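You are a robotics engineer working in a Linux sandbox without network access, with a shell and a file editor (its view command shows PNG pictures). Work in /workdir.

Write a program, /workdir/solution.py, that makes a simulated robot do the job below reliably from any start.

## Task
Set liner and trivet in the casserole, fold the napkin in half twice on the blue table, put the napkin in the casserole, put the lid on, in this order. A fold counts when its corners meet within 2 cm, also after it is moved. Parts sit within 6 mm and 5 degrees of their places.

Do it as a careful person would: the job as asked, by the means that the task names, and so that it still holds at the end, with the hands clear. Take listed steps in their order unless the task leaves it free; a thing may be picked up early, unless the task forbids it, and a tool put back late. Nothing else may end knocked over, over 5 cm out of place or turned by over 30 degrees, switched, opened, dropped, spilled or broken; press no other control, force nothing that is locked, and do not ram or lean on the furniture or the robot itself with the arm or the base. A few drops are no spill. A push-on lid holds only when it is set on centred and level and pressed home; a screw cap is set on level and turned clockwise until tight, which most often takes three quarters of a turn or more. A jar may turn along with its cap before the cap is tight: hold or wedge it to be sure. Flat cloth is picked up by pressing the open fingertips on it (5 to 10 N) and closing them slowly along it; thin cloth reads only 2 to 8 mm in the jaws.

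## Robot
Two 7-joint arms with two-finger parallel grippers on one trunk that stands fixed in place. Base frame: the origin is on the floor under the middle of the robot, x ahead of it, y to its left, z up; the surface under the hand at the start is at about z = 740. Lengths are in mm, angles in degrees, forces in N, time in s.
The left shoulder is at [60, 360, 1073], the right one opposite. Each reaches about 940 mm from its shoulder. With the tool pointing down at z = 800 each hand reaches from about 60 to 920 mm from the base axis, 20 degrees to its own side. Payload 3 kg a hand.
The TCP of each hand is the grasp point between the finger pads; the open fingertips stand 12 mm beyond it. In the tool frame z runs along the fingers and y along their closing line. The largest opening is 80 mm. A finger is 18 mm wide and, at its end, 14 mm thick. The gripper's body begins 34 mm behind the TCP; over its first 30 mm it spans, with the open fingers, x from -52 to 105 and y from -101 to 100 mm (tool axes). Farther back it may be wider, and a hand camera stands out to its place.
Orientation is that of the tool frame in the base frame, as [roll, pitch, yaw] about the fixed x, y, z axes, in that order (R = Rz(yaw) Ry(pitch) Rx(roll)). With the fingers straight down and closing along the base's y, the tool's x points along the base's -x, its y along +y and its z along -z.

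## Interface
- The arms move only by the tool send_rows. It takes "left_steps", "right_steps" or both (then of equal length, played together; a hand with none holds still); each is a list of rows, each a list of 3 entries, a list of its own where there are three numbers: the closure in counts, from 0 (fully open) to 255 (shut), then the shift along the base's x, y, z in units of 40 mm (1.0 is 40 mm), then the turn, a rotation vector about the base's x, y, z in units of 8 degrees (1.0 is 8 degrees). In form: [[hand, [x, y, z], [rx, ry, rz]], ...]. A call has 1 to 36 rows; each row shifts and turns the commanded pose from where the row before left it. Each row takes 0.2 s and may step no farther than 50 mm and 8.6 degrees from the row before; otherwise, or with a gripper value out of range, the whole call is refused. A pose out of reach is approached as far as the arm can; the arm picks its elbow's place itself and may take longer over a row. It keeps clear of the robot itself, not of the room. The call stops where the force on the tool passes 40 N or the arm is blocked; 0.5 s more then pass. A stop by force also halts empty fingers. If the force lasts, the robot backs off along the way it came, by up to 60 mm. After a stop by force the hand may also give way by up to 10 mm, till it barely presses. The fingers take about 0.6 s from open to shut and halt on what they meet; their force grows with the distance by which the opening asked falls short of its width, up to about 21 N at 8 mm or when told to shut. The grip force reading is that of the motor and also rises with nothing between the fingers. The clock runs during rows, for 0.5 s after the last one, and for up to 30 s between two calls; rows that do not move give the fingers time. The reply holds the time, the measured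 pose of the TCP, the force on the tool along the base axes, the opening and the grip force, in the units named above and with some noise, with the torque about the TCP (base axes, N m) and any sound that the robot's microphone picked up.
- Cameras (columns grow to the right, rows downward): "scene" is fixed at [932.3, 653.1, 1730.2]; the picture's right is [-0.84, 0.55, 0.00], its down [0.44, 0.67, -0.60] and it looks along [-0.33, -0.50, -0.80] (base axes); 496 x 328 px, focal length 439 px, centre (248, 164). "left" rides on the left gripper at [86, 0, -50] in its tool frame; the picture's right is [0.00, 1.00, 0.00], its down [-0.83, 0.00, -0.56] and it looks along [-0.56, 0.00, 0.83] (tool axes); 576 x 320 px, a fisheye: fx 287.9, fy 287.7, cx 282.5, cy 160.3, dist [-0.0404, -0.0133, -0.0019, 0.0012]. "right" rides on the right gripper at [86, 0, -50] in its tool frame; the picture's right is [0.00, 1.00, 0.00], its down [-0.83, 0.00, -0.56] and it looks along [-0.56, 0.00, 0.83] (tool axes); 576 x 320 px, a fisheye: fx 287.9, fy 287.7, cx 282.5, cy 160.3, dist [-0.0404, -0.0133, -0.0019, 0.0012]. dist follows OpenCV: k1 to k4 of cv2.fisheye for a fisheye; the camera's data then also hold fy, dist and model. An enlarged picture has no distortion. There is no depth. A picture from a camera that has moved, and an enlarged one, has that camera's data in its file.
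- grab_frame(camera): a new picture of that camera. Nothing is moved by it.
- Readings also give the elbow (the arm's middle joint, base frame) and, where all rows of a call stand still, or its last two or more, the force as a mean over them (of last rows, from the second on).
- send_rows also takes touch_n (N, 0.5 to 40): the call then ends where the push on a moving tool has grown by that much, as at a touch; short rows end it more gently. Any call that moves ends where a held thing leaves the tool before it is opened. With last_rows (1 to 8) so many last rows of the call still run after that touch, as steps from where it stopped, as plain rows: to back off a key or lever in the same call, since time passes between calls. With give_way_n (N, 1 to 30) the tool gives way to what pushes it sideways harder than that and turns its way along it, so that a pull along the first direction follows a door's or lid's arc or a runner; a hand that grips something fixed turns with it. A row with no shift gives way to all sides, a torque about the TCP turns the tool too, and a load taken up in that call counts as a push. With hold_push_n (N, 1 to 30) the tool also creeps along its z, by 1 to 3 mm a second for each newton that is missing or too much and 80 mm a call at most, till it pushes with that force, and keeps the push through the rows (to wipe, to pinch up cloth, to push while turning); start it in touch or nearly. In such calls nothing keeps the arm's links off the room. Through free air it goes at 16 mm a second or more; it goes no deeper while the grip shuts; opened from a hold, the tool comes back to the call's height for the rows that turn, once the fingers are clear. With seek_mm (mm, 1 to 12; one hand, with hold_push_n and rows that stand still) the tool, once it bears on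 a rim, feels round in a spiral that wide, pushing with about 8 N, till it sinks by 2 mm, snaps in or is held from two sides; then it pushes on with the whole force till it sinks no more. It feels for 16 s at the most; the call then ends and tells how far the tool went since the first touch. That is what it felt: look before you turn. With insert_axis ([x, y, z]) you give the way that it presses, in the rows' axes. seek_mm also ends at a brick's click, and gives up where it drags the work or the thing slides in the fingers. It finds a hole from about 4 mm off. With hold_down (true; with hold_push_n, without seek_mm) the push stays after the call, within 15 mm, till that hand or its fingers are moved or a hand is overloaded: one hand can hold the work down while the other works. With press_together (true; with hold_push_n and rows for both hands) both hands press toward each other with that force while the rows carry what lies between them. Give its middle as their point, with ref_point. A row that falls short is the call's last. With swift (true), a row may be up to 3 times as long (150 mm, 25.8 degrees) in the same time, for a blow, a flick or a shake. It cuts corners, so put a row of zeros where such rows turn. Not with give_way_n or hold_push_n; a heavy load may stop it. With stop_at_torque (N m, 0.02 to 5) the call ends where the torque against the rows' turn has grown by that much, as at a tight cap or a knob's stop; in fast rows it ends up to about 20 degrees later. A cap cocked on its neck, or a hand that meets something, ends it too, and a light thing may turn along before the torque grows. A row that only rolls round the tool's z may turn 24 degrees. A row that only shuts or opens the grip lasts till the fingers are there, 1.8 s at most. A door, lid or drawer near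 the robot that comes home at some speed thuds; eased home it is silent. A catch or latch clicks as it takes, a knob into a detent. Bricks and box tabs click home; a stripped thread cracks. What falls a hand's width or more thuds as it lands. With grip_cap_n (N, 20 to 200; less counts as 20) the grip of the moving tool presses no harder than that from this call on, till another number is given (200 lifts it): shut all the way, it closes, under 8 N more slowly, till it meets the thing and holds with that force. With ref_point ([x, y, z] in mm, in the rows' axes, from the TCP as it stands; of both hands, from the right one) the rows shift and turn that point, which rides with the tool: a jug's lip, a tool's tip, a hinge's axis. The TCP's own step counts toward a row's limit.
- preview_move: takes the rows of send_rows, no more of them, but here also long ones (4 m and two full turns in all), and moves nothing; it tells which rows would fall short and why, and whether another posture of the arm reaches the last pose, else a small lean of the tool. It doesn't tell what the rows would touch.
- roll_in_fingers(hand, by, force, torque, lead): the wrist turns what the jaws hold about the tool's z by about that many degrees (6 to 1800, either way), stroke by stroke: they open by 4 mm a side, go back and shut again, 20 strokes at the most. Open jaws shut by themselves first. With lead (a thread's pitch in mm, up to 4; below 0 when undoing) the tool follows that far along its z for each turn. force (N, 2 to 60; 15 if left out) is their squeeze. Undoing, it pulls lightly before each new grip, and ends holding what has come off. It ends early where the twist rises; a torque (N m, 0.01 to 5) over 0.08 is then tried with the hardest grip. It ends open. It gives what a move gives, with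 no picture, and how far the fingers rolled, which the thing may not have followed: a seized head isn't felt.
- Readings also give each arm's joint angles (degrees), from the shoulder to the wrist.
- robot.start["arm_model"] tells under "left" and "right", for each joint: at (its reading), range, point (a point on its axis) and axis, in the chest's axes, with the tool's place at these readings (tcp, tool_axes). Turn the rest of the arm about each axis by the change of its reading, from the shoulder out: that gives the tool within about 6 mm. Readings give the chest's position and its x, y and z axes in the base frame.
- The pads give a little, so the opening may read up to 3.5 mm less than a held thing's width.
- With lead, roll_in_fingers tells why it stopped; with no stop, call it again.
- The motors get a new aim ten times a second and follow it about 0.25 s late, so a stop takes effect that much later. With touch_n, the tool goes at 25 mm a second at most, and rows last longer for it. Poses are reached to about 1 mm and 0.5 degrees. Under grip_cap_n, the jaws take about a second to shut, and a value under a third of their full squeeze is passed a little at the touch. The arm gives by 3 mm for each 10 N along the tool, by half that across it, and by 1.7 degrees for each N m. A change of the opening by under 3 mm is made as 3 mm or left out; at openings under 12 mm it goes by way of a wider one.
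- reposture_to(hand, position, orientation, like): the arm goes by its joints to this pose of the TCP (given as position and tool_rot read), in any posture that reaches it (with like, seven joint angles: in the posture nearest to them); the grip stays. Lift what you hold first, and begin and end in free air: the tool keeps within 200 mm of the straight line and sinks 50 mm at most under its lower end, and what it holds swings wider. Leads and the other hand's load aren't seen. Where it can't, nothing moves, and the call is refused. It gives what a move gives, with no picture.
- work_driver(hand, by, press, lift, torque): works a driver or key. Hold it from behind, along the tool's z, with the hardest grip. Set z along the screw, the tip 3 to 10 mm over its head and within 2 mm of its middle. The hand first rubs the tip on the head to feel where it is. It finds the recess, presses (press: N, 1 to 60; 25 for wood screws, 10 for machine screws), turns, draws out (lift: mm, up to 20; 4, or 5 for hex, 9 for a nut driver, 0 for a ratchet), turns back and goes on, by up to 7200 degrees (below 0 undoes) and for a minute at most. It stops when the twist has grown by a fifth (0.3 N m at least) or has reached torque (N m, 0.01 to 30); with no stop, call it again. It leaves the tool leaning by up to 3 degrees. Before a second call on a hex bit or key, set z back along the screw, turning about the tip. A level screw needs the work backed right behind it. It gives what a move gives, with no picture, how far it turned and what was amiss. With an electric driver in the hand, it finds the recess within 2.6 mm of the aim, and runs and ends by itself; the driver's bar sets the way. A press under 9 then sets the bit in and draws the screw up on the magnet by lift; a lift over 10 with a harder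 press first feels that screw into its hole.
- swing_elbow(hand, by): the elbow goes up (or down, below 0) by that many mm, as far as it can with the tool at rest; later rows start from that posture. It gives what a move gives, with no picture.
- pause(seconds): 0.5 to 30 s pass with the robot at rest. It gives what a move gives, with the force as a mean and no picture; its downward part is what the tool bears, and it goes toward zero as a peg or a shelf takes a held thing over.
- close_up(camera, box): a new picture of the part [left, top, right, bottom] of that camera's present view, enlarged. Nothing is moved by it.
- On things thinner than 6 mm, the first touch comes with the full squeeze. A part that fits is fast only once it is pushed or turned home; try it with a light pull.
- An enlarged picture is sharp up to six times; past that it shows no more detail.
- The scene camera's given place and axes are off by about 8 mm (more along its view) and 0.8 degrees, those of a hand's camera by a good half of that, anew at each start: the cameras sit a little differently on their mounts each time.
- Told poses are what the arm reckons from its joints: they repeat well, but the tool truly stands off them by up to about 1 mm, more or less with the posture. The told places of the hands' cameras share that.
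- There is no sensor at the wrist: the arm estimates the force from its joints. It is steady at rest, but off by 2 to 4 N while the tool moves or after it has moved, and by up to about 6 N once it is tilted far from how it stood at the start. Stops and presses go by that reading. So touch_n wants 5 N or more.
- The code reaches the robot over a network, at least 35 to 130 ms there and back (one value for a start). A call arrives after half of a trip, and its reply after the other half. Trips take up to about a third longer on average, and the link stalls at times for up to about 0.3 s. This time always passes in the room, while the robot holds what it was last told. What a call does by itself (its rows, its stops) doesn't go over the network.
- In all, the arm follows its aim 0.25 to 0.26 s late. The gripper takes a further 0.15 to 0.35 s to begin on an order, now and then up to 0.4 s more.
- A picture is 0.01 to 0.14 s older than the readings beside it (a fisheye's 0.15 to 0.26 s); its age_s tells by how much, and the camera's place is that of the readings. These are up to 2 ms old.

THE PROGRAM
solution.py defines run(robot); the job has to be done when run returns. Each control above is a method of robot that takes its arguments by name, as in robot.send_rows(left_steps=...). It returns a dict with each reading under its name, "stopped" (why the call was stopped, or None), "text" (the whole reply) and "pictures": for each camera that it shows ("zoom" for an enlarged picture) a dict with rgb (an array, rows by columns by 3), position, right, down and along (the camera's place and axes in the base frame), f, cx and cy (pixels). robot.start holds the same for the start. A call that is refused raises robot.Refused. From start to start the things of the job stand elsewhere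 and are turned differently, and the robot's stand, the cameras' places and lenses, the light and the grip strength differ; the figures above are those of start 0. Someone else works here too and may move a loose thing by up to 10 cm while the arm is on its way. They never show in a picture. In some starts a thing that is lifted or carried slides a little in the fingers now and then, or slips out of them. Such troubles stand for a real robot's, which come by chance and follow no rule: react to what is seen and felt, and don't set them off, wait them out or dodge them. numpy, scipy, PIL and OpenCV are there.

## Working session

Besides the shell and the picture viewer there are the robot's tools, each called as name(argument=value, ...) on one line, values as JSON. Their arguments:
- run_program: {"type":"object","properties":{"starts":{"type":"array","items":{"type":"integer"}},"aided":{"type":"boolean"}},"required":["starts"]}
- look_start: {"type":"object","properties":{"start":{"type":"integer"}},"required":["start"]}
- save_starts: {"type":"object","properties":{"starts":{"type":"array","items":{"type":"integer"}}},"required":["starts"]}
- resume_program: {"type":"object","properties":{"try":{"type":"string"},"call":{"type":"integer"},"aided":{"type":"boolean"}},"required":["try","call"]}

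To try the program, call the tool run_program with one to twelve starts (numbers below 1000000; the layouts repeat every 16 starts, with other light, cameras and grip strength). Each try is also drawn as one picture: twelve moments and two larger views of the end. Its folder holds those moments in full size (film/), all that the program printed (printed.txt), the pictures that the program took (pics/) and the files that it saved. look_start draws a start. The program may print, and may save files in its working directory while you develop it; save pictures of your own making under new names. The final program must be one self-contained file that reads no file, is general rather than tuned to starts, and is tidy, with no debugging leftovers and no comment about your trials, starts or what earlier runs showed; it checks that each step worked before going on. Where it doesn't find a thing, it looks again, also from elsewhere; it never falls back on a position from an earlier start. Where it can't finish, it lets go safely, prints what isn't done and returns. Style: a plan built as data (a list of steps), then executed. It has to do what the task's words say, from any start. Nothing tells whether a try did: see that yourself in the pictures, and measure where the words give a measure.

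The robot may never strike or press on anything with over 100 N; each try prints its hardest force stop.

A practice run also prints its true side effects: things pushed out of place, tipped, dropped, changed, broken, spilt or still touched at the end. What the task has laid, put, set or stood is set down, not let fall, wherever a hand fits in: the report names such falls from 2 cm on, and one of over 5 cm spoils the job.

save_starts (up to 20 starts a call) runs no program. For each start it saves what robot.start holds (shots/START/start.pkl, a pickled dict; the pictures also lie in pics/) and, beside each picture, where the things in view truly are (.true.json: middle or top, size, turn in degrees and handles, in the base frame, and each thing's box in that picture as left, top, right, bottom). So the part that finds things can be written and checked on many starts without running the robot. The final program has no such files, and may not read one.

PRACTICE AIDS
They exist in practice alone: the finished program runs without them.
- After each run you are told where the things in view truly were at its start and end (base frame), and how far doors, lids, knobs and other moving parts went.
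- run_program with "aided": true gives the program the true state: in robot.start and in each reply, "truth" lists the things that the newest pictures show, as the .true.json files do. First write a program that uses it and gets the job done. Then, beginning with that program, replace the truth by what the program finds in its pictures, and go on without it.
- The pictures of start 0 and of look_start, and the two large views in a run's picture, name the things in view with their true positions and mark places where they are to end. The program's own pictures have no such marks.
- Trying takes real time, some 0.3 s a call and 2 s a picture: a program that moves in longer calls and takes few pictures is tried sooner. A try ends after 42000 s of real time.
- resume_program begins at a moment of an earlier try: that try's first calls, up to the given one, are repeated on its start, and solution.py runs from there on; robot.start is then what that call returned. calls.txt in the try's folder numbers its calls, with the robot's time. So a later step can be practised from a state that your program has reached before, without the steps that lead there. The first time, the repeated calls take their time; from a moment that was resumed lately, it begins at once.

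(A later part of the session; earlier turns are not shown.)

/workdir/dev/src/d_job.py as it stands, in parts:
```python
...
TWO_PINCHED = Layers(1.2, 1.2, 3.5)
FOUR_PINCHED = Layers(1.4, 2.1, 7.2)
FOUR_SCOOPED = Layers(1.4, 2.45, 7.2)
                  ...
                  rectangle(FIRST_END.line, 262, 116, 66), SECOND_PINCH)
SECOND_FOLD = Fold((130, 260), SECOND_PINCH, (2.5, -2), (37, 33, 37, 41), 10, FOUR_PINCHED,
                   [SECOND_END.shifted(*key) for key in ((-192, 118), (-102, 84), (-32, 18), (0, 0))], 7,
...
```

```bash
cd /workdir/dev; sed -i 's/(2.5, -2), (37, 33, 37, 41), 10, FOUR_PINCHED/(2.5, -2.5), (41, 37, 37), 10, FOUR_PINCHED/; s/^FOUR_PINCHED = Layers(1.4, 2.1, 7.2)/FOUR_PINCHED = Layers(1.4, 2.3, 7.2)/' src/d_job.py; grep -n "^SECOND_FOLD\|^FOUR_PINCHED" src/d_job.py; ./build.sh; awk 'length>120' ../solution.py | wc -l; md5sum ../solution.py; cp ../solution.py final_096.py; rm -rf src_096; cp -r src src_096; cat chk.py; cat src/b_vision.py
```

```text
252:FOUR_PINCHED = Layers(1.4, 2.3, 7.2)
269:SECOND_FOLD = Fold((130, 260), SECOND_PINCH, (2.5, -2.5), (41, 37, 37), 10, FOUR_PINCHED,
1268 /workdir/solution.py
0
482199552dcea3e337b4190e30bc0b74  ../solution.py
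# top views of the napkin: folded on the table, and in the casserole, from the program's own pictures
from lib import *
import re,sys,os
def tile(p,z):
    v=V(p); c=meet(v.eye,v.axes[2],np.array([0,0,z]))
    cl=find_cloth(v,c,90)
    if cl is None: return None,None
    g=grid(np.zeros(3),85,0.55)@turn(UP,cl.line).T+cl.centre
    im=np.dstack([np.nan_to_num(v.read(v.picture['rgb'][:,:,k],g)) for k in (2,1,0)]).astype(np.uint8)
    return cl,np.ascontiguousarray(im)
T=[]
for d in sorted(glob.glob(f'/workdir/runs/{sys.argv[1]}_start*')):
    grabs=[int(l.split()[0]) for l in open(d+'/calls.txt') if 'grab_frame' in l]
    pics=sorted(p for p in glob.glob(d+'/pics/*.png') if not os.path.basename(p).startswith('000'))
    found={}
    for n,p in list(zip(grabs,pics))[30:]:
        j=json.load(open(p[:-4]+'.json')); z=j['position'][2]
        for name,zz,h in (('table',742,400),('in',765,330)):
            if abs(z-zz-h)<9:
                cl,im=tile(p,zz)
                if cl and cl.length<170 and cl.width<170: found[name]=(n,cl,im)
    o=[d[-9:]]
    for name in ('table','in'):
        if name not in found: T.append(np.zeros_like(T[0])); continue
        n,cl,im=found[name]; cv2.putText(im,d.split('start')[1]+' '+name,(3,14),0,0.5,(0,0,255),1); T.append(im)
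        o+=[name,'#%d'%n,'%.0fx%.0f'%(cl.width,cl.length),cl.extent.round()]
    print(*o)
while len(T)%6: T.append(np.zeros_like(T[0]))
cv2.imwrite('m.png',np.vstack([np.hstack(T[i:i+6]) for i in range(0,len(T),6)]))


# ---------------------------------------------------------------- pictures

TABLE_COLOUR = np.array([0.72, 0.86, 1.0])
CLOTH_Z = TABLE_Z + 2


def colour_gains(rgb):
    """Gains that give the table, the bluest large area of a picture, its usual colour."""
    pixels = cv2.GaussianBlur(rgb, (0, 0), 1.5).reshape(-1, 3).astype(float)
    pixels = pixels[pixels.min(1) > 25]
    warmth = pixels[:, 0] / pixels[:, 2]
    table = np.median(pixels[warmth < np.percentile(warmth, 30)], axis=0)
    return TABLE_COLOUR / table * table[2]


def mounted(picture, mount):
    """The camera's place and axes, corrected by a shift and a turn in its own axes."""
    told = np.array([picture['right'], picture['down'], picture['along']], float)
    return picture['position'] + mount[:3] @ told, turn(mount[3:], 1) @ told


class View:
    """A hand camera's picture, sorted by colour, that can be read at points of the room."""

    def __init__(self, picture, gains, mount):
        self.picture = picture
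        self.eye, self.axes = mounted(picture, mount)
        rgb = cv2.GaussianBlur(picture['rgb'].astype(np.float32), (0, 0), 0.6) * gains
        red, green, blue = np.moveaxis(rgb, -1, 0) + 2
        self.area = {'red': red > 1.4 * green,
                     'yellow': (green - blue > 0.13 * (red + green + blue) + 6) & (red < 1.4 * green),
                     'steel': (red > 0.87 * blue) & (red < 1.25 * green) & (green < 1.25 * blue),
                     'blue': red < 0.82 * blue}
        self.contrast = {'red': red - 1.15 * green, 'steel': rgb.min(-1)}

    def read(self, image, points):
        """The values of image where the points appear in it; NaN for those out of view."""
        lens = self.picture
        x, y, z = np.moveaxis((points - self.eye) @ self.axes.T, -1, 0)
        side = np.hypot(x, y) + 1e-9
        angle = np.arctan2(side, z)
        bent = angle * np.polyval([*lens['dist'][::-1], 1], angle ** 2) / side
        where = [lens['cy'] + lens['fy'] * bent * y - 0.5, lens['cx'] + lens['f'] * bent * x - 0.5]
        values = ndimage.map_coordinates(image.astype(np.float32), where, order=1, cval=np.nan)
        return np.where(angle < np.radians(62), values, np.nan)


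def grid(centre, half, step):
    """A level square of points."""
    span = np.arange(-half, half + step / 2, step)
    return centre + np.stack(np.meshgrid(span, span, 0.0, indexing='ij'), -1)[:, :, 0]


def meet(eye, rays, point, normal=UP):
    """Where rays from eye meet a plane."""
    return eye + rays * ((point - eye) @ normal / (rays @ normal))[..., None]


# ---------------------------------------------------------------- round things

Part = namedtuple('Part', 'name colour radius height')
CASSEROLE = Part('casserole', 'red', 124.0, 56.0)
LINER = Part('liner', 'steel', 116.0, 54.0)
TRIVET = Part('trivet', 'steel', 105.0, 20.0)
LID = Part('lid', 'red', 120.0, 10.0)
NAPKIN = Part('napkin', 'yellow', 130.0, CLOTH_Z - TABLE_Z)
KNOB = Part('lid', 'steel', 19.5, 46.0)
CASSEROLE_FOOT = Part('casserole', 'red', 118.0, 0.0)
SPOKES = 180


class Ring(namedtuple('Ring', 'centre normal', defaults=[UP])):
    """The pose of a part's rim."""

    @property
    def tilt(self):
        return np.degrees(np.arccos(min(self.normal[2], 1)))

    def spokes(self, count):
        angles = np.linspace(0, 2 * np.pi, count, endpoint=False)
        return np.column_stack([np.cos(angles), np.sin(angles), 0 * angles]) @ swing(UP, self.normal).T


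def match_outline(view, part, guess, reach):
    """The ring near guess at which the part's colour ends best, and the share of it that does."""
    step = max(reach / 55, 2)
    centres = grid(guess.centre, reach, step).reshape(-1, 1, 3)
    spokes, area = guess.spokes(36), view.area[part.colour]
    inside = view.read(area, centres + spokes * (part.radius - 1.5 - step / 2))
    outside = centres + spokes * (part.radius + 2 + step / 2)
    beyond = np.fmin(view.read(area, outside), view.read(area, outside - guess.normal * part.height))
    ends = inside * (1 - beyond)
    share = np.nansum(ends, 1) / np.maximum(np.isfinite(ends).sum(1), 20)
    share = ndimage.gaussian_filter(share.reshape(2 * [int(np.sqrt(len(share)))]), 0.5).ravel()
    best = guess._replace(centre=centres[share.argmax(), 0])
    return match_outline(view, part, best, 3 * step) if step > 2 else (best, share.max())


def rim_rays(view, part, ring, span):
    """Rays to the sharpest edge within span of the ring, wherever there is one."""
    spokes, radii = ring.spokes(SPOKES), part.radius + np.arange(-span - 2, span + 2.1, 0.2)
    profile = view.read(view.contrast[part.colour], ring.centre + spokes[:, None] * radii[:, None])
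    drop = np.nan_to_num(-ndimage.gaussian_filter1d(profile, 3, axis=1, order=1)[:, 9:-9] / 0.2)
    peak = drop.argmax(1)
    found = (drop.max(1) > 2) & (peak > 0) & (peak < drop.shape[1] - 1)
    return (ring.centre + spokes * radii[peak + 9, None] - view.eye)[found]


def fit_rim(views, part, ring, spans, level=True):
    """Fits the ring to the rim's edge; also gives the share of the rim that lies on an edge.

    A level ring keeps its height; any other is free to rise and tilt.
    """
    def moved(x):
        _, dx, dy, dz, roll, pitch = np.pad(x, (0, 6 - len(x)))
        return Ring(ring.centre + [dx, dy, dz], turn([roll, pitch, 0], 1) @ ring.normal)

    def misfit(x):
        centre, normal = moved(x)
        radii = [np.linalg.norm(meet(view.eye, r, centre, normal) - centre, axis=1) for view, r in zip(views, rays)]
        return np.append(np.concatenate(radii) - part.radius - x[0], np.full(3, 0.3 * x[0]))

    for span in spans:
        rays = [rim_rays(view, part, ring, span) for view in views]
        if min(map(len, rays)) < SPOKES / 6:
            return ring, 0.0
        most = np.array([2.5, 12, 12, 12, 8, 8])[:3 if level else 6]
        fit = least_squares(misfit, 0 * most, bounds=(-most, most), loss='cauchy', f_scale=span / 5, xtol=1e-3)
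        ring = moved(fit.x)
    rays = [rim_rays(view, part, ring, 5) for view in views]
    return ring, (np.abs(misfit(fit.x[:1])) < 1).sum() / SPOKES / len(views)


def fit_level_rim(view, part, guess):
    """Fits a level rim that is within about 5 mm of the guess, keeping clear of other edges."""
    starts = [guess] + [guess + 2.5 * heading(angle) for angle in range(0, 360, 60)]
    return max((fit_rim([view], part, Ring(start), (3, 2.5)) for start in starts), key=lambda fit: fit[1])


def find_level_rim(view, part, near, support=0.45):
    """The middle of a level rim at the height of near and within 130 mm of it, or None."""
    ring, share = match_outline(view, part, Ring(near), 130)
    ring, seen = fit_level_rim(view, part, ring.centre)
    return ring.centre if share > 0.4 and seen > support else None


def fit_loose_rim(views, part, guess):
    """Fits a rim that may be some way off the guess in place, height and tilt."""
    shifts = [np.zeros(3)] + [12 * way * sign for way in np.eye(3) for sign in (1, -1)]
    leans = [np.eye(3)] + [turn(heading(angle), 9) for angle in range(0, 360, 90)]
    fits = []
    for lean in leans:
        for shift in shifts:
            start = Ring(guess.centre + shift, lean @ guess.normal)
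            fits.append(fit_rim(views, part, start, (9, 6, 4, 2.5), level=False))
            if fits[-1][1] > 0.5:
                return fits[-1]
    return max(fits, key=lambda fit: fit[1])


def find_fallen_rim(views, part, near, prop):
    """The rim of a part that lies within 100 mm of near, at any height and tilted to or from prop, or None."""
    spots = grid(at(near, TABLE_Z + part.height), 100, 4).reshape(-1, 1, 3)
    outward = (spots - prop) * [1, 1, 0] / (apart(spots, prop)[..., None] + 1e-9)
    forward, sideways, _ = Ring(near).spokes(30).T[..., None]
    images = [ndimage.gaussian_filter(view.contrast[part.colour], 1.5) for view in views]
    guesses = []
    for tilt in np.radians(range(-30, 41, 5)):
        spokes = forward * (outward * np.cos(tilt) - UP * np.sin(tilt)) + sideways * np.cross(UP, outward)
        for rise in range(0, 70, 8):
            inside, outside = (spots + UP * rise + spokes * (part.radius + off) for off in (-2.5, 3.5))
            drops = [view.read(image, inside) - view.read(image, outside) for view, image in zip(views, images)]
            score = np.nansum(np.clip(drops, 0, 15), (0, 2))
            best = score.argmax()
            normal = UP * np.cos(tilt) + outward[best, 0] * np.sin(tilt)
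            guesses.append((score[best], Ring(spots[best, 0] + UP * rise, normal)))
    guesses.sort(key=lambda guess: -guess[0])
    fits = [fit_rim(views, part, ring, (6, 4, 2.5), level=False) for _, ring in guesses[:8]]
    ring, support = max(fits, key=lambda fit: fit[1])
    return ring if support > 0.63 else None


def count_holes(view, centre):
    """The number of small dark spots around centre: the trivet has them, the liner's floor has none."""
    points = grid(centre, 90, 1)
    grey = np.nan_to_num(view.read(view.contrast['steel'], points))
    spots, _ = ndimage.label((grey < 0.7 * ndimage.grey_closing(grey, 13)) & (apart(points, centre) < 75))
    return np.sum(np.bincount(spots.ravel())[1:] >= 4)


# ---------------------------------------------------------------- cloth

def cloth_area(view, near, reach, step):
    """A level grid, and its largest patch of yellow with the stripes between."""
    points = grid(near, reach, step)
    yellow = ndimage.binary_opening(view.read(view.area['yellow'], points) > 0.5, np.ones((3, 3)))
    labels, count = ndimage.label(ndimage.maximum_filter(yellow, int(28 / step)))
    if count == 0:
        return points, yellow
    return points, yellow & (labels == np.bincount(labels[yellow]).argmax())


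class Cloth(namedtuple('Cloth', 'centre line width length extent')):
    """A cloth's outline: its width lies along the bearing line, its length at right angles.

    Both are means between its corners; extent gives them with all that sticks out.
    """

    def measures(self, width, length):
        return max(abs(self.width - width), abs(self.length - length), *(self.extent - (width, length))) < 18


def find_cloth(view, near, line):
    """The outline of the cloth, with the axis nearest to line as its own, or None."""
    points, cloth = cloth_area(view, near, 260, 0.8)
    if cloth.sum() * 0.8 ** 2 < 4000:
        return None
    points = points[cloth]
    box = cv2.boxPoints(cv2.minAreaRect(points[:, :2].astype(np.float32)))
    line += (bearing(box[1] - box[0]) - line + 45) % 90 - 45
    corners = []
    for quarter in range(4):
        outward = heading(line + 45 + 90 * quarter)
        out = points @ outward
        corners.append(points[out > out.max() - 1.5].mean(0) + outward * 1.5)
    a, b, c, d = corners
    width, length = (a + d - b - c) / 2, (a + b - c - d) / 2
    line = bearing(width + turn(UP, -90) @ length)
    extent = np.ptp(points @ turn(UP, line), axis=0)[:2]
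    return Cloth(np.mean(corners, axis=0), line, np.linalg.norm(width), np.linalg.norm(length), extent)


def cloth_ends(view, position, line):
    """How far the cloth reaches behind and ahead of the fingers at position."""
    ahead, along = np.arange(-175, 175, 0.5), np.arange(-18, 19.0)
    points = at(position, CLOTH_Z + 1) + ahead[:, None, None] * heading(line + 90) + along[:, None] * heading(line)
    reached = ahead[(view.read(view.area['yellow'], points) > 0.5).sum(1) >= 3]
    return np.array([-reached.min(), reached.max()]) if len(reached) else np.zeros(2)


def table_edge(view, near):
    """The x at which the table begins."""
    points = grid(at(near, TABLE_Z), 320, 2)
    labels, _ = ndimage.label(ndimage.binary_opening(view.read(view.area['blue'], points) > 0.5, np.ones((5, 5))))
    table = labels == np.bincount(labels[labels > 0], minlength=1).argmax()
    return points[int(np.percentile(table.argmax(0)[table.any(0)], 20)), 0, 0]


def check_middles(view, near):
    """The middles of the yellow checks of the flat napkin, the largest check first."""
    points, cloth = cloth_area(view, near, 230, 0.8)
    labels, count = ndimage.label(cloth)
    checks = sorted((points[labels == k + 1] for k in range(count)), key=len, reverse=True)
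    return np.array([check.mean(0) for check in checks if len(check) > 100]).reshape(-1, 3)


def fit_mount(views, near):
    """The camera's mount error under which all views put the napkin's checks at the same places.

    Also gives by how much they still disagree.
    """
    seen = [check_middles(view, near) for view in views]
    if min(map(len, seen)) < 12:
        return np.zeros(6), np.inf
    pattern = max(seen, key=len)
    rays = np.full((len(views), len(pattern), 3), np.nan)
    for row, view, middles in zip(rays, views, seen):
        gaps = apart((middles - middles[0])[:, None], pattern - pattern[0])
        close = gaps.min(1) < 8
        row[gaps.argmin(1)[close]] = (middles[close] - view.eye) @ view.axes.T
    usable = np.isfinite(rays[..., 0])

    def scatter(mount):
        cameras = [mounted(view.picture, mount) for view in views]
        places = np.array([meet(eye, row @ axes, near) for row, (eye, axes) in zip(rays, cameras)])
        return (places - np.nanmean(places, 0))[usable][:, :2].ravel()

    fit = least_squares(scatter, np.zeros(6), loss='soft_l1', f_scale=0.4)
    return fit.x, np.percentile(np.abs(fit.fun), 85)
```

run_program(starts=[3004,3005,3006,3007,3008,3009,3010,3011,3012,3013,3014,3015])

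```text
start 3004: the program ran to its end; ended at 595 s after 321 calls; force stops 0; side effects: none; picture: runs/096_start3004/film.png
truly, at the start (base frame, mm): casserole middle [582.0, -53.0, 768.0], turned -93.0 degrees; steel liner middle [595.0, -346.0, 767.0], turned -103.0 degrees; steel trivet middle [665.0, 528.0, 750.0], turned 135.0 degrees; napkin middle [494.0, 243.0, 741.0], its own corners [[365.0, 370.0, 741.0], [371.0, 111.0, 742.0], [623.0, 115.0, 743.0], [623.0, 373.0, 742.0]], 100% lying open; blue table top [700.0, 100.0, 740.0], turned -90.0 degrees; casserole top [582.0, -53.0, 756.0], turned -93.0 degrees; casserole lid middle [894.0, 166.0, 763.0], turned 124.0 degrees
truly, at the end (base frame, mm): casserole middle [581.0, -53.0, 768.0], turned -93.0 degrees; blue table top [700.0, 100.0, 740.0], turned -90.0 degrees; casserole lid middle [582.0, -53.0, 817.0], turned 122.0 degrees
put the lid on: stopped in row 4 (left hand): the held thing left the tool; the commanded pose is now the measured one
put the lid on: the lid has been moved
Done.

start 3005: the program ran to its end; ended at 527 s after 285 calls; force stops 0; side effects: none; picture: runs/096_start3005/film.png
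truly, at the start (base frame, mm): casserole middle [542.0, -111.0, 768.0], turned -93.0 degrees; steel liner middle [550.0, -446.0, 767.0], turned -87.0 degrees; steel trivet middle [540.0, 488.0, 750.0], turned -117.0 degrees; napkin middle [483.0, 177.0, 741.0], its own corners [[342.0, 292.0, 741.0], [372.0, 35.0, 741.0], [622.0, 61.0, 743.0], [599.0, 318.0, 742.0]], 100% lying open; blue table top [700.0, 50.0, 740.0], turned -90.0 degrees; casserole top [542.0, -111.0, 756.0], turned -93.0 degrees; casserole lid middle [855.0, 178.0, 763.0], turned 23.0 degrees
truly, at the end (base frame, mm): casserole middle [541.0, -111.0, 768.0], turned -94.0 degrees; steel liner middle [541.0, -111.0, 775.0], turned -84.0 degrees; steel trivet middle [541.0, -109.0, 762.0], turned -113.0 degrees; casserole lid middle [542.0, -111.0, 817.0], turned 22.0 degrees
set the trivet in the liner: stopped in row 9 (left hand): the held thing left the tool; the commanded pose is now the measured one
Done.

start 3006: the program ran to its end; ended at 848 s after 416 calls; force stops 0; side effects: none; picture: runs/096_start3006/film.png
truly, at the start (base frame, mm): casserole middle [563.0, -42.0, 768.0], turned -86.0 degrees; steel liner middle [593.0, -367.0, 767.0], turned 60.0 degrees; steel trivet middle [511.0, 587.0, 750.0], turned 79.0 degrees; napkin middle [545.0, 233.0, 741.0], its own corners [[408.0, 352.0, 741.0], [431.0, 94.0, 742.0], [682.0, 113.0, 743.0], [666.0, 371.0, 742.0]], 100% lying open; blue table top [750.0, 100.0, 740.0], turned -90.0 degrees; casserole top [563.0, -42.0, 756.0], turned -86.0 degrees; casserole lid middle [882.0, 107.0, 763.0], turned -92.0 degrees
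truly, at the end (base frame, mm): casserole middle [563.0, -42.0, 768.0], turned -86.0 degrees; steel liner middle [565.0, -43.0, 775.0], turned 60.0 degrees; steel trivet middle [563.0, -42.0, 762.0], turned 83.0 degrees; napkin middle [519.0, 254.0, 745.0], its own corners [[591.0, 199.0, 742.0], [596.0, 220.0, 741.0], [544.0, 165.0, 741.0], [598.0, 214.0, 744.0]], 29% lying open; blue table top [750.0, 100.0, 740.0], turned -90.0 degrees; casserole top [563.0, -42.0, 756.0], turned -86.0 degrees; casserole lid middle [882.0, 107.0, 763.0], turned -92.0 degrees
fold the napkin in half again: the pinch did not gather all layers evenly
fold the napkin in half again: the pinch did not gather all layers evenly
fold the napkin in half again: the pinch did not gather all layers evenly
fold the napkin in half again: the pinch did not gather all layers evenly
fold the napkin in half again: the napkin has been moved
fold the napkin in half again: the pinch did not gather all layers evenly
fold the napkin in half again: the napkin has been moved
fold the napkin in half again: the pinch did not gather all layers evenly
fold the napkin in half again: the napkin has been moved
fold the napkin in half again: the corners do not meet
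Not done: fold the napkin in half again; put the napkin in the casserole; put the lid on

start 3007: the program ran to its end; ended at 511 s after 272 calls; force stops 0; side effects: none; picture: runs/096_start3007/film.png
truly, at the start (base frame, mm): casserole middle [499.0, -134.0, 768.0], turned 11.0 degrees; steel liner middle [487.0, -423.0, 767.0], turned 179.0 degrees; steel trivet middle [630.0, 499.0, 750.0], turned 116.0 degrees; napkin middle [520.0, 188.0, 741.0], its own corners [[384.0, 308.0, 741.0], [405.0, 50.0, 743.0], [656.0, 67.0, 743.0], [642.0, 325.0, 742.0]], 100% lying open; blue table top [700.0, 50.0, 740.0], turned -90.0 degrees; casserole top [499.0, -134.0, 756.0], turned 11.0 degrees; casserole lid middle [850.0, 70.0, 763.0], turned 177.0 degrees
truly, at the end (base frame, mm): casserole middle [499.0, -134.0, 768.0], turned 11.0 degrees; blue table top [700.0, 50.0, 740.0], turned -90.0 degrees; casserole lid middle [502.0, -134.0, 817.0], turned 177.0 degrees
Done.

start 3008: the program ran to its end; ended at 781 s after 409 calls; force stops 1, the hardest at 40 N; side effects: none; picture: runs/096_start3008/film.png
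truly, at the start (base frame, mm): casserole middle [498.0, -149.0, 768.0], turned -96.0 degrees; steel liner middle [669.0, -461.0, 767.0], turned -122.0 degrees; steel trivet middle [554.0, 423.0, 750.0], turned 29.0 degrees; napkin middle [500.0, 133.0, 741.0], its own corners [[367.0, 257.0, 741.0], [380.0, -2.0, 742.0], [632.0, 8.0, 743.0], [626.0, 267.0, 742.0]], 100% lying open; blue table top [700.0, 0.0, 740.0], turned -90.0 degrees; casserole top [498.0, -149.0, 756.0], turned -96.0 degrees; casserole lid middle [856.0, 51.0, 763.0], turned -134.0 degrees
truly, at the end (base frame, mm): casserole middle [497.0, -149.0, 768.0], turned -96.0 degrees; blue table top [700.0, 0.0, 740.0], turned -90.0 degrees; casserole lid middle [497.0, -147.0, 817.0], turned -134.0 degrees
set the liner in the casserole: the liner has been moved
fold the napkin in half again: the pinch did not gather all layers evenly
fold the napkin in half again: the pinch did not gather all layers evenly
fold the napkin in half again: the pinch did not gather all layers evenly
fold the napkin in half again: the pinch did not gather all layers evenly
Done.

start 3009: the program ran to its end; ended at 498 s after 262 calls; force stops 0; side effects: none; picture: runs/096_start3009/film.png
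truly, at the start (base frame, mm): casserole middle [540.0, -216.0, 768.0], turned -106.0 degrees; steel liner middle [477.0, -517.0, 767.0], turned -87.0 degrees; steel trivet middle [647.0, 396.0, 750.0], turned 77.0 degrees; napkin middle [520.0, 88.0, 741.0], its own corners [[384.0, 208.0, 741.0], [405.0, -50.0, 743.0], [656.0, -33.0, 743.0], [642.0, 225.0, 742.0]], 100% lying open; blue table top [700.0, -50.0, 740.0], turned -90.0 degrees; casserole top [540.0, -216.0, 756.0], turned -106.0 degrees; casserole lid middle [857.0, 0.0, 763.0], turned 103.0 degrees
truly, at the end (base frame, mm): casserole middle [539.0, -216.0, 768.0], turned -106.0 degrees; steel liner middle [539.0, -216.0, 775.0], turned -84.0 degrees; steel trivet middle [540.0, -214.0, 762.0], turned 78.0 degrees; blue table top [700.0, -50.0, 740.0], turned -90.0 degrees; casserole lid middle [539.0, -217.0, 817.0], turned 103.0 degrees
Done.

start 3010: the program ran to its end; ended at 544 s after 295 calls; force stops 0; side effects: none; picture: runs/096_start3010/film.png
truly, at the start (base frame, mm): casserole middle [496.0, -159.0, 768.0], turned -91.0 degrees; steel liner middle [523.0, -466.0, 767.0], turned -34.0 degrees; steel trivet middle [578.0, 430.0, 750.0], turned -170.0 degrees; napkin middle [520.0, 138.0, 741.0], its own corners [[384.0, 258.0, 741.0], [405.0, 0.0, 743.0], [656.0, 17.0, 743.0], [642.0, 275.0, 742.0]], 100% lying open; blue table top [700.0, 0.0, 740.0], turned -90.0 degrees; casserole top [496.0, -159.0, 756.0], turned -91.0 degrees; casserole lid middle [844.0, 65.0, 763.0], turned 87.0 degrees
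truly, at the end (base frame, mm): casserole middle [495.0, -159.0, 768.0], turned -91.0 degrees; blue table top [700.0, 0.0, 740.0], turned -90.0 degrees; casserole lid middle [496.0, -157.0, 817.0], turned 87.0 degrees
Done.

start 3011: the program ran to its end; ended at 1057 s after 515 calls; force stops 0; side effects: none; picture: runs/096_start3011/film.png
truly, at the start (base frame, mm): casserole middle [482.0, -195.0, 768.0], turned -89.0 degrees; steel liner middle [469.0, -516.0, 767.0], turned 132.0 degrees; steel trivet middle [603.0, 375.0, 750.0], turned 15.0 degrees; napkin middle [520.0, 88.0, 741.0], its own corners [[384.0, 208.0, 741.0], [405.0, -50.0, 743.0], [656.0, -33.0, 743.0], [642.0, 225.0, 742.0]], 100% lying open; blue table top [700.0, -50.0, 740.0], turned -90.0 degrees; casserole top [482.0, -195.0, 756.0], turned -89.0 degrees; casserole lid middle [850.0, -39.0, 763.0], turned 21.0 degrees
truly, at the end (base frame, mm): casserole middle [482.0, -195.0, 768.0], turned -89.0 degrees; steel liner middle [484.0, -195.0, 775.0], turned 127.0 degrees; steel trivet middle [484.0, -193.0, 762.0], turned 14.0 degrees; blue table top [700.0, -50.0, 740.0], turned -90.0 degrees; casserole lid middle [485.0, -195.0, 817.0], turned 21.0 degrees
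fold the napkin in half again: the pinch did not gather all layers evenly
fold the napkin in half again: the pinch did not gather all layers evenly
fold the napkin in half again: the pinch did not gather all layers evenly
fold the napkin in half again: the pinch did not gather all layers evenly
fold the napkin in half again: the pinch did not gather all layers evenly
fold the napkin in half again: the pinch did not gather all layers evenly
fold the napkin in half again: the pinch did not gather all layers evenly
fold the napkin in half again: the pinch did not gather all layers evenly
put the napkin in the casserole: the fingers did not get the whole crease
put the napkin in the casserole: the fingers did not get the whole crease
Done.

start 3012: the program ran to its end; ended at 505 s after 281 calls; force stops 0; side effects: none; picture: runs/096_start3012/film.png
truly, at the start (base frame, mm): casserole middle [492.0, -195.0, 768.0], turned -94.0 degrees; steel liner middle [550.0, -504.0, 767.0], turned 64.0 degrees; steel trivet middle [501.0, 405.0, 750.0], turned -61.0 degrees; napkin middle [520.0, 88.0, 741.0], its own corners [[384.0, 208.0, 741.0], [405.0, -50.0, 743.0], [656.0, -33.0, 743.0], [642.0, 225.0, 742.0]], 100% lying open; blue table top [700.0, -50.0, 740.0], turned -90.0 degrees; casserole top [492.0, -195.0, 756.0], turned -94.0 degrees; casserole lid middle [867.0, 42.0, 763.0], turned 65.0 degrees
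truly, at the end (base frame, mm): casserole middle [492.0, -195.0, 768.0], turned -94.0 degrees; blue table top [700.0, -50.0, 740.0], turned -90.0 degrees; casserole lid middle [493.0, -195.0, 817.0], turned 65.0 degrees
Done.

start 3013: the program ran to its end; ended at 568 s after 315 calls; force stops 0; side effects: none; picture: runs/096_start3013/film.png
truly, at the start (base frame, mm): casserole middle [504.0, -244.0, 768.0], turned 90.0 degrees; steel liner middle [544.0, -521.0, 767.0], turned -10.0 degrees; steel trivet middle [439.0, 422.0, 750.0], turned -20.0 degrees; napkin middle [520.0, 88.0, 741.0], its own corners [[384.0, 208.0, 741.0], [405.0, -50.0, 743.0], [656.0, -33.0, 743.0], [642.0, 225.0, 742.0]], 100% lying open; blue table top [700.0, -50.0, 740.0], turned -90.0 degrees; casserole top [504.0, -244.0, 756.0], turned 90.0 degrees; casserole lid middle [821.0, 22.0, 763.0], turned -107.0 degrees
truly, at the end (base frame, mm): casserole middle [503.0, -244.0, 768.0], turned 90.0 degrees; steel liner middle [505.0, -244.0, 775.0], turned -7.0 degrees; napkin middle [505.0, -247.0, 759.0], its own corners [[542.0, -327.0, 760.0], [542.0, -323.0, 758.0], [536.0, -324.0, 757.0], [541.0, -327.0, 761.0]], 27% lying open; blue table top [700.0, -50.0, 740.0], turned -90.0 degrees; casserole lid middle [505.0, -242.0, 817.0], turned -106.0 degrees
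set the trivet in the liner: the trivet has been moved
Done.

start 3014: the program ran to its end; ended at 541 s after 296 calls; force stops 0; side effects: none; picture: runs/096_start3014/film.png
truly, at the start (base frame, mm): casserole middle [582.0, -172.0, 768.0], turned -90.0 degrees; steel liner middle [608.0, -474.0, 767.0], turned -161.0 degrees; steel trivet middle [627.0, 426.0, 750.0], turned 124.0 degrees; napkin middle [520.0, 138.0, 741.0], its own corners [[384.0, 258.0, 741.0], [405.0, 0.0, 743.0], [656.0, 17.0, 743.0], [642.0, 275.0, 742.0]], 100% lying open; blue table top [700.0, 0.0, 740.0], turned -90.0 degrees; casserole top [582.0, -172.0, 756.0], turned -90.0 degrees; casserole lid middle [879.0, 20.0, 763.0], turned -102.0 degrees
truly, at the end (base frame, mm): casserole middle [581.0, -172.0, 768.0], turned -90.0 degrees; steel liner middle [582.0, -172.0, 775.0], turned -158.0 degrees; steel trivet middle [581.0, -174.0, 762.0], turned 128.0 degrees; napkin middle [580.0, -174.0, 758.0], its own corners [[624.0, -250.0, 760.0], [625.0, -245.0, 758.0], [621.0, -250.0, 757.0], [623.0, -251.0, 761.0]], 27% lying open; blue table top [700.0, 0.0, 740.0], turned -90.0 degrees; casserole lid middle [582.0, -172.0, 817.0], turned -102.0 degrees
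set the trivet in the liner: stopped in row 7 (left hand): the held thing left the tool; the commanded pose is now the measured one
Done.

start 3015: the program ran to its end; ended at 792 s after 395 calls; force stops 0; side effects: none; picture: runs/096_start3015/film.png
truly, at the start (base frame, mm): casserole middle [624.0, -67.0, 768.0], turned -89.0 degrees; steel liner middle [652.0, -337.0, 767.0], turned -5.0 degrees; steel trivet middle [688.0, 542.0, 750.0], turned 50.0 degrees; napkin middle [620.0, 238.0, 741.0], its own corners [[484.0, 358.0, 741.0], [505.0, 100.0, 743.0], [756.0, 117.0, 743.0], [742.0, 375.0, 742.0]], 100% lying open; blue table top [800.0, 100.0, 740.0], turned -90.0 degrees; casserole top [624.0, -67.0, 756.0], turned -89.0 degrees; casserole lid middle [902.0, 143.0, 763.0], turned 88.0 degrees
truly, at the end (base frame, mm): casserole middle [625.0, -67.0, 768.0], turned -90.0 degrees; steel liner middle [626.0, -67.0, 775.0], turned -7.0 degrees; blue table top [800.0, 100.0, 740.0], turned -90.0 degrees; casserole lid middle [627.0, -65.0, 817.0], turned 88.0 degrees
fold the napkin in half again: the pinch did not gather all layers evenly
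fold the napkin in half again: the pinch did not gather all layers evenly
fold the napkin in half again: the pinch did not gather all layers evenly
fold the napkin in half again: the pinch did not gather all layers evenly
fold the napkin in half again: the pinch did not gather all layers evenly
Done.
```

```bash
cd /workdir/dev; python3 chk.py 096; ls ../runs/096_start3006; head -5 ../runs/096_start3006/calls.txt; cat pk.py; cat src/z_dev.py; cat rs.sh full.sh
```

```text
start3004 table #212 129x129 [133. 132.] in #245 128x128 [132. 131.]
start3005 table #216 130x130 [133. 133.] in #248 125x125 [127. 129.]
start3006 table #415 125x126 [154. 136.]
start3007 table #197 129x130 [132. 134.] in #229 121x122 [127. 126.]
start3008 table #334 124x128 [133. 134.] in #366 127x129 [133. 135.]
start3009 table #193 131x132 [135. 135.] in #225 124x126 [127. 129.]
start3010 table #220 129x130 [134. 134.] in #252 121x122 [124. 125.]
start3011 table #404 127x128 [131. 133.] in #480 121x124 [128. 129.]
start3012 table #213 128x129 [134. 133.] in #245 119x118 [121. 121.]
start3013 table #247 129x131 [134. 134.] in #279 124x124 [127. 128.]
start3014 table #216 125x126 [129. 131.] in #248 123x124 [126. 128.]
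start3015 table #327 127x121 [134. 140.] in #359 130x121 [135. 144.]
calls.txt
film
film.png
pics
printed.txt
solution.py
1 2.3 s reposture_to
2 3.4 s pause
3 3.5 s grab_frame
4 5.9 s reposture_to
5 7.0 s pause
import sys,glob,os
d='/workdir/runs/'+sys.argv[1]
grabs=[int(l.split()[0]) for l in open(d+'/calls.txt') if 'grab_frame' in l]
pics=sorted(p for p in glob.glob(d+'/pics/*.png') if not os.path.basename(p).startswith('000'))
P=dict(zip(grabs,pics)); print(*[P[int(n)] for n in sys.argv[2:]])


# ---- development logging
import traceback
np.set_printoptions(precision=1, suppress=True, linewidth=200)
TRUTH = {}
LOG = open('log.txt', 'w')
NAMES = {'casserole': 'casserole', 'liner': 'steel liner', 'trivet': 'steel trivet', 'lid': 'casserole lid', 'napkin': 'napkin'}
NOW = {'t': 0, 'n': 0}
def log(*a):
    print('%5.0f #%d' % (NOW['t'], NOW['n']), *a, file=LOG, flush=True)
def true(part):
    return TRUTH.get(NAMES[part.name], {})
class Spy:
    def __init__(s, robot):
        s.r = robot; s.start = robot.start; s.Refused = robot.Refused; s.take(robot.start)
    def take(s, r):
        for t in r.get('truth') or []:
            if 'centre' in t:
                if t['name'] == 'casserole' and t['name'] in TRUTH and apart(t['centre'], TRUTH['casserole']['centre']) > 1.5: log('   CASSEROLE MOVED', np.subtract(t['centre'], TRUTH['casserole']['centre']))
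                TRUTH[t['name']] = t
        if 't' in r: NOW['t'] = r['t']
    def __getattr__(s, name):
        def call(**k):
            t0 = NOW['t']
            try: r = getattr(s.r, name)(**k)
            except s.Refused as e:
                log('   REFUSED', name, k.get('hand'), np.round(k.get('position', 0)), str(e)[:150]); raise
            NOW['n'] += 1; s.take(r)
            if name == 'reposture_to': log('   posture', k['hand'], np.round(k['position']), np.round(r[k['hand'] + '_joint angles']), np.round(r[k['hand'] + '_elbow']), 'dt %.1f' % (r['t'] - t0))
            st = r.get('stopped')
            if st and 'changed by as much' not in st: log('   STOP', st[:st.find(';')][:95], *[np.round(r[h + k]).astype(int).tolist() for k in ('_position', '_contact_force' if 'force' in st else '_joint angles') for h in HANDS])
            elif not st:
                for line in r['text'].split('\n'):
                    if 'out of reach' in line: log('   SHORT', line[:5], line[58:170], *[np.round(r[h + k]).astype(int).tolist() for k in ('_position', '_joint angles') for h in HANDS])
                    if 'thud' in line or 'click' in line: log('   SOUND', line[:150])
            return r
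        return call
def after(owner, name, show):
    f = getattr(owner, name) if owner else globals()[name]
    def g(*a, **k):
        r = f(*a, **k)
        try: show(r, *a, **k)
        except Exception: log('LOGERR', traceback.format_exc()[-300:])
        return r
    setattr(owner, name, g) if owner else globals().__setitem__(name, g)
def err(part, c):
    return (c - true(part)['centre'])[:2] if true(part) else ''
def own():
    return np.array(true(NAPKIN)['own_corners'])
def spread():
    C = own(); return round(max(np.linalg.norm(a - b) for a in C for b in C))
after(Eyes, 'survey', lambda r, e, *parts: log('survey', *['%s %s' % (p.name, err(p, e.places[p])) for p in parts]))
after(None, 'fit_mount', lambda r, *a: log('mount', r[0][:3], (r[0][3:] * 10), 'scatter %.2f' % r[1]))
after(None, 'find_level_rim', lambda r, v, part, near, support=0: log(' rim', part.name, 'close' if support else '', None if r is None else err(part, r), 'su %.2f' % FIT[0][1]))
after(None, 'table_edge', lambda r, *a: log(' edge', r))
def show_loose(r, views, part, guess):
    ring, su = r; t = true(part)
    mid = ring.centre - ring.normal * (part.height / 2 if part is not LID else -13)
    log(' held', part.name, 'off guess', ring.centre - guess.centre, 'tilt %.1f su %.2f' % (ring.tilt, su), *(['err', mid - t['centre'], 'true tilt', t['tilt']] if t else []))
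after(None, 'fit_loose_rim', show_loose)
after(Setter, 'take', lambda r, s, *a: log(' picked', s.part.name, s.hand, s.arms.width(s.hand), s.arms.pose(s.hand)[0], 'yaw %.0f' % yaw_of(s.hand, s.arms.pose(s.hand)[1])))
def show_low(r, s, ring):
    t = None
    log(' lowered', s.part.name, s.arms.state[s.hand + '_contact_force'], 'z', s.arms.pose(s.hand)[0][2], bool(s.arms.state['stopped']), 'above seat %.1f' % (s.expected_ring().centre[2] - s.setting.seat), *([np.subtract(t['centre'], true(CASSEROLE)['centre']), t['tilt']] if t else []))
after(Setter, 'lower', show_low)
def show_fit(r, view, part, seat):
    log('  seatfit', part.name, (r[0].centre - seat)[:2], 'su %.2f' % r[1], *([np.subtract(true(part)['centre'], true(CASSEROLE)['centre']), true(part)['tilt']] if true(part) else []))
after(Setter, 'seated', lambda r, s: log(' seated', s.part.name, r, 'su %.2f' % FIT[0][1], (FIT[0][0].centre - s.place)[:2], *([np.subtract(true(s.part)['centre'], true(CASSEROLE)['centre']), true(s.part)['tilt']] if true(s.part) else [])))
FIT = [0]
after(None, 'fit_level_rim', lambda r, *a: FIT.__setitem__(0, r))
after(Setter, 'draw_near', lambda r, s, c: log(' drew', c, s.arms.pose(s.hand)[0]))
def show_cloth(c, view, near, line):
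    if c is None: return log(' cloth none')
    o = []
    if true(NAPKIN):
        F = np.array([heading(c.line), heading(c.line + 90)]).T; K = (np.array(true(NAPKIN)['corners']) - c.centre) @ F
        o = ['box', np.r_[K.min(0), K.max(0)][[0, 2, 1, 3]].round(), 'own', str(((own() - c.centre) @ F).round().astype(int).tolist()).replace(' ', ''), 'S', spread(), 'top', true(NAPKIN)['top_z'] - 740]
    log(' cloth', c.centre[:2].round(), 'line %.1f %.0fx%.0f' % (c.line, c.width, c.length), *o)
after(None, 'find_cloth', show_cloth)
after(Folder, 'slide', lambda r, f, c, s: log(' slid', s[:2]))
Folder.widths = lambda f: np.array([f.arms.width(h) for h in HANDS])
CS = []
ENDS = []
after(None, 'cloth_ends', lambda r, *a: ENDS.append(r))
def show_still(r, f, cloth):
    if true(NAPKIN): CS[:] = [own()]
    log(' extent', np.round([*ENDS[-2], ENDS[-1][0]]).astype(int), 'w', f.widths(), r)
after(Folder, 'still_there', show_still)
def show_uneven(r, f, line):
    o = ['drawn']
    if true(NAPKIN) and CS:
        e = heading(line + 90); C0 = CS[0]; d = (C0 - own()) @ e * np.sign((C0 - C0.mean(0)) @ e)
        o = ['drawn', d.round().astype(int)[[0, 1, 3, 2]]]
    log(' extent', np.round([*ENDS[-2], *ENDS[-1]]).astype(int), 'w', f.widths(), *o)
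after(Folder, 'ends', show_uneven)
after(None, 'count_holes', lambda r, *a: log(' holes', r))
after(Folder, 'scoop', lambda r, f, *c: log(' scoop', f.widths()))
_release = Folder.release
def release(f, pair, *a):
    log(' release', f.widths()); _release(f, pair, *a)
after(Arms, 'grip', lambda r, a, hands, w: w == 22 and log('  opened', *[a.state[h + '_contact_force'] for h in HANDS]))
SU = []
after(None, 'fit_rim', lambda r, *a, **k: SU.append(round(r[1], 2)))
def show_fallen(ring, views, part, near, prop):
    t = true(part); o = []
    if ring is not None and t: o = ['err', ring.centre - ring.normal * (part.height / 2 if part is not LID else -13) - t['centre'], 'tilt %.1f' % ring.tilt]
    log(' fallen', part.name, 'near', near[:2].round(), 'prop', prop.round(), 'true', t.get('centre'), t.get('tilt'), 'su', max(SU[-8:]), *o)
after(None, 'find_fallen_rim', show_fallen)
Folder.release = release
_carry = carry_out
def carry_out(job, step):
    log('==', step.title); return _carry(job, step)
after(Job, 'clear_hands', lambda r, j: log('!! trouble'))
_run = run
def run(robot):
    _run(Spy(robot)); log('end')
#!/bin/bash
# rs.sh RUN_startS patch.py : dev build that resumes with the calibration of that try
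cd /workdir/dev; python3 - $1 > src/r_cal.py <<'P'
import sys,re
L=open('/workdir/runs/'+sys.argv[1]+'/log.txt').read().split('\n')
M=[[float(x) for x in re.findall(r'-?\d+\.\d*',l.split('mount')[1].split('scatter')[0])] for l in L if ' mount ' in l]
edge=[l.split()[-1] for l in L if ' edge ' in l][0]
print(f'''
def resumed(robot):
    robot = Spy(robot); job = Job(robot); e = job.eyes
    robot.grab_frame(camera='scene')
    for h, m in zip(HANDS, {M[-2:]}): e.mount[h] = np.array(m) / [1, 1, 1, 10, 10, 10]
    e.table_edge = {edge}; e.top[LINER] = 802; e.top[TRIVET] = 772
    for p in (CASSEROLE, LINER, TRIVET): e.places[p] = at(true(CASSEROLE)['centre'], e.top[p])
    e.places[LID] = at(true(LID)['centre'], e.top[LID])
    L, R = job.arms.pose('left')[0], job.arms.pose('right')[0]
    e.places[NAPKIN] = at((L + R) / 2, CLOTH_Z)
    for h in HANDS: job.arms.set_opening(h, job.arms.width(h) * (job.arms.width(h) > 12))
    return job, (L + R) / 2, bearing(L - R)
''')
P
./build.sh dev "r_cal.py $2"
#!/bin/bash
cd /workdir/dev/src; (cat a_motion.py b_vision.py c_eyes.py d_job.py; echo; echo "V = dict($1)"; cat $2) > /workdir/solution.py
```

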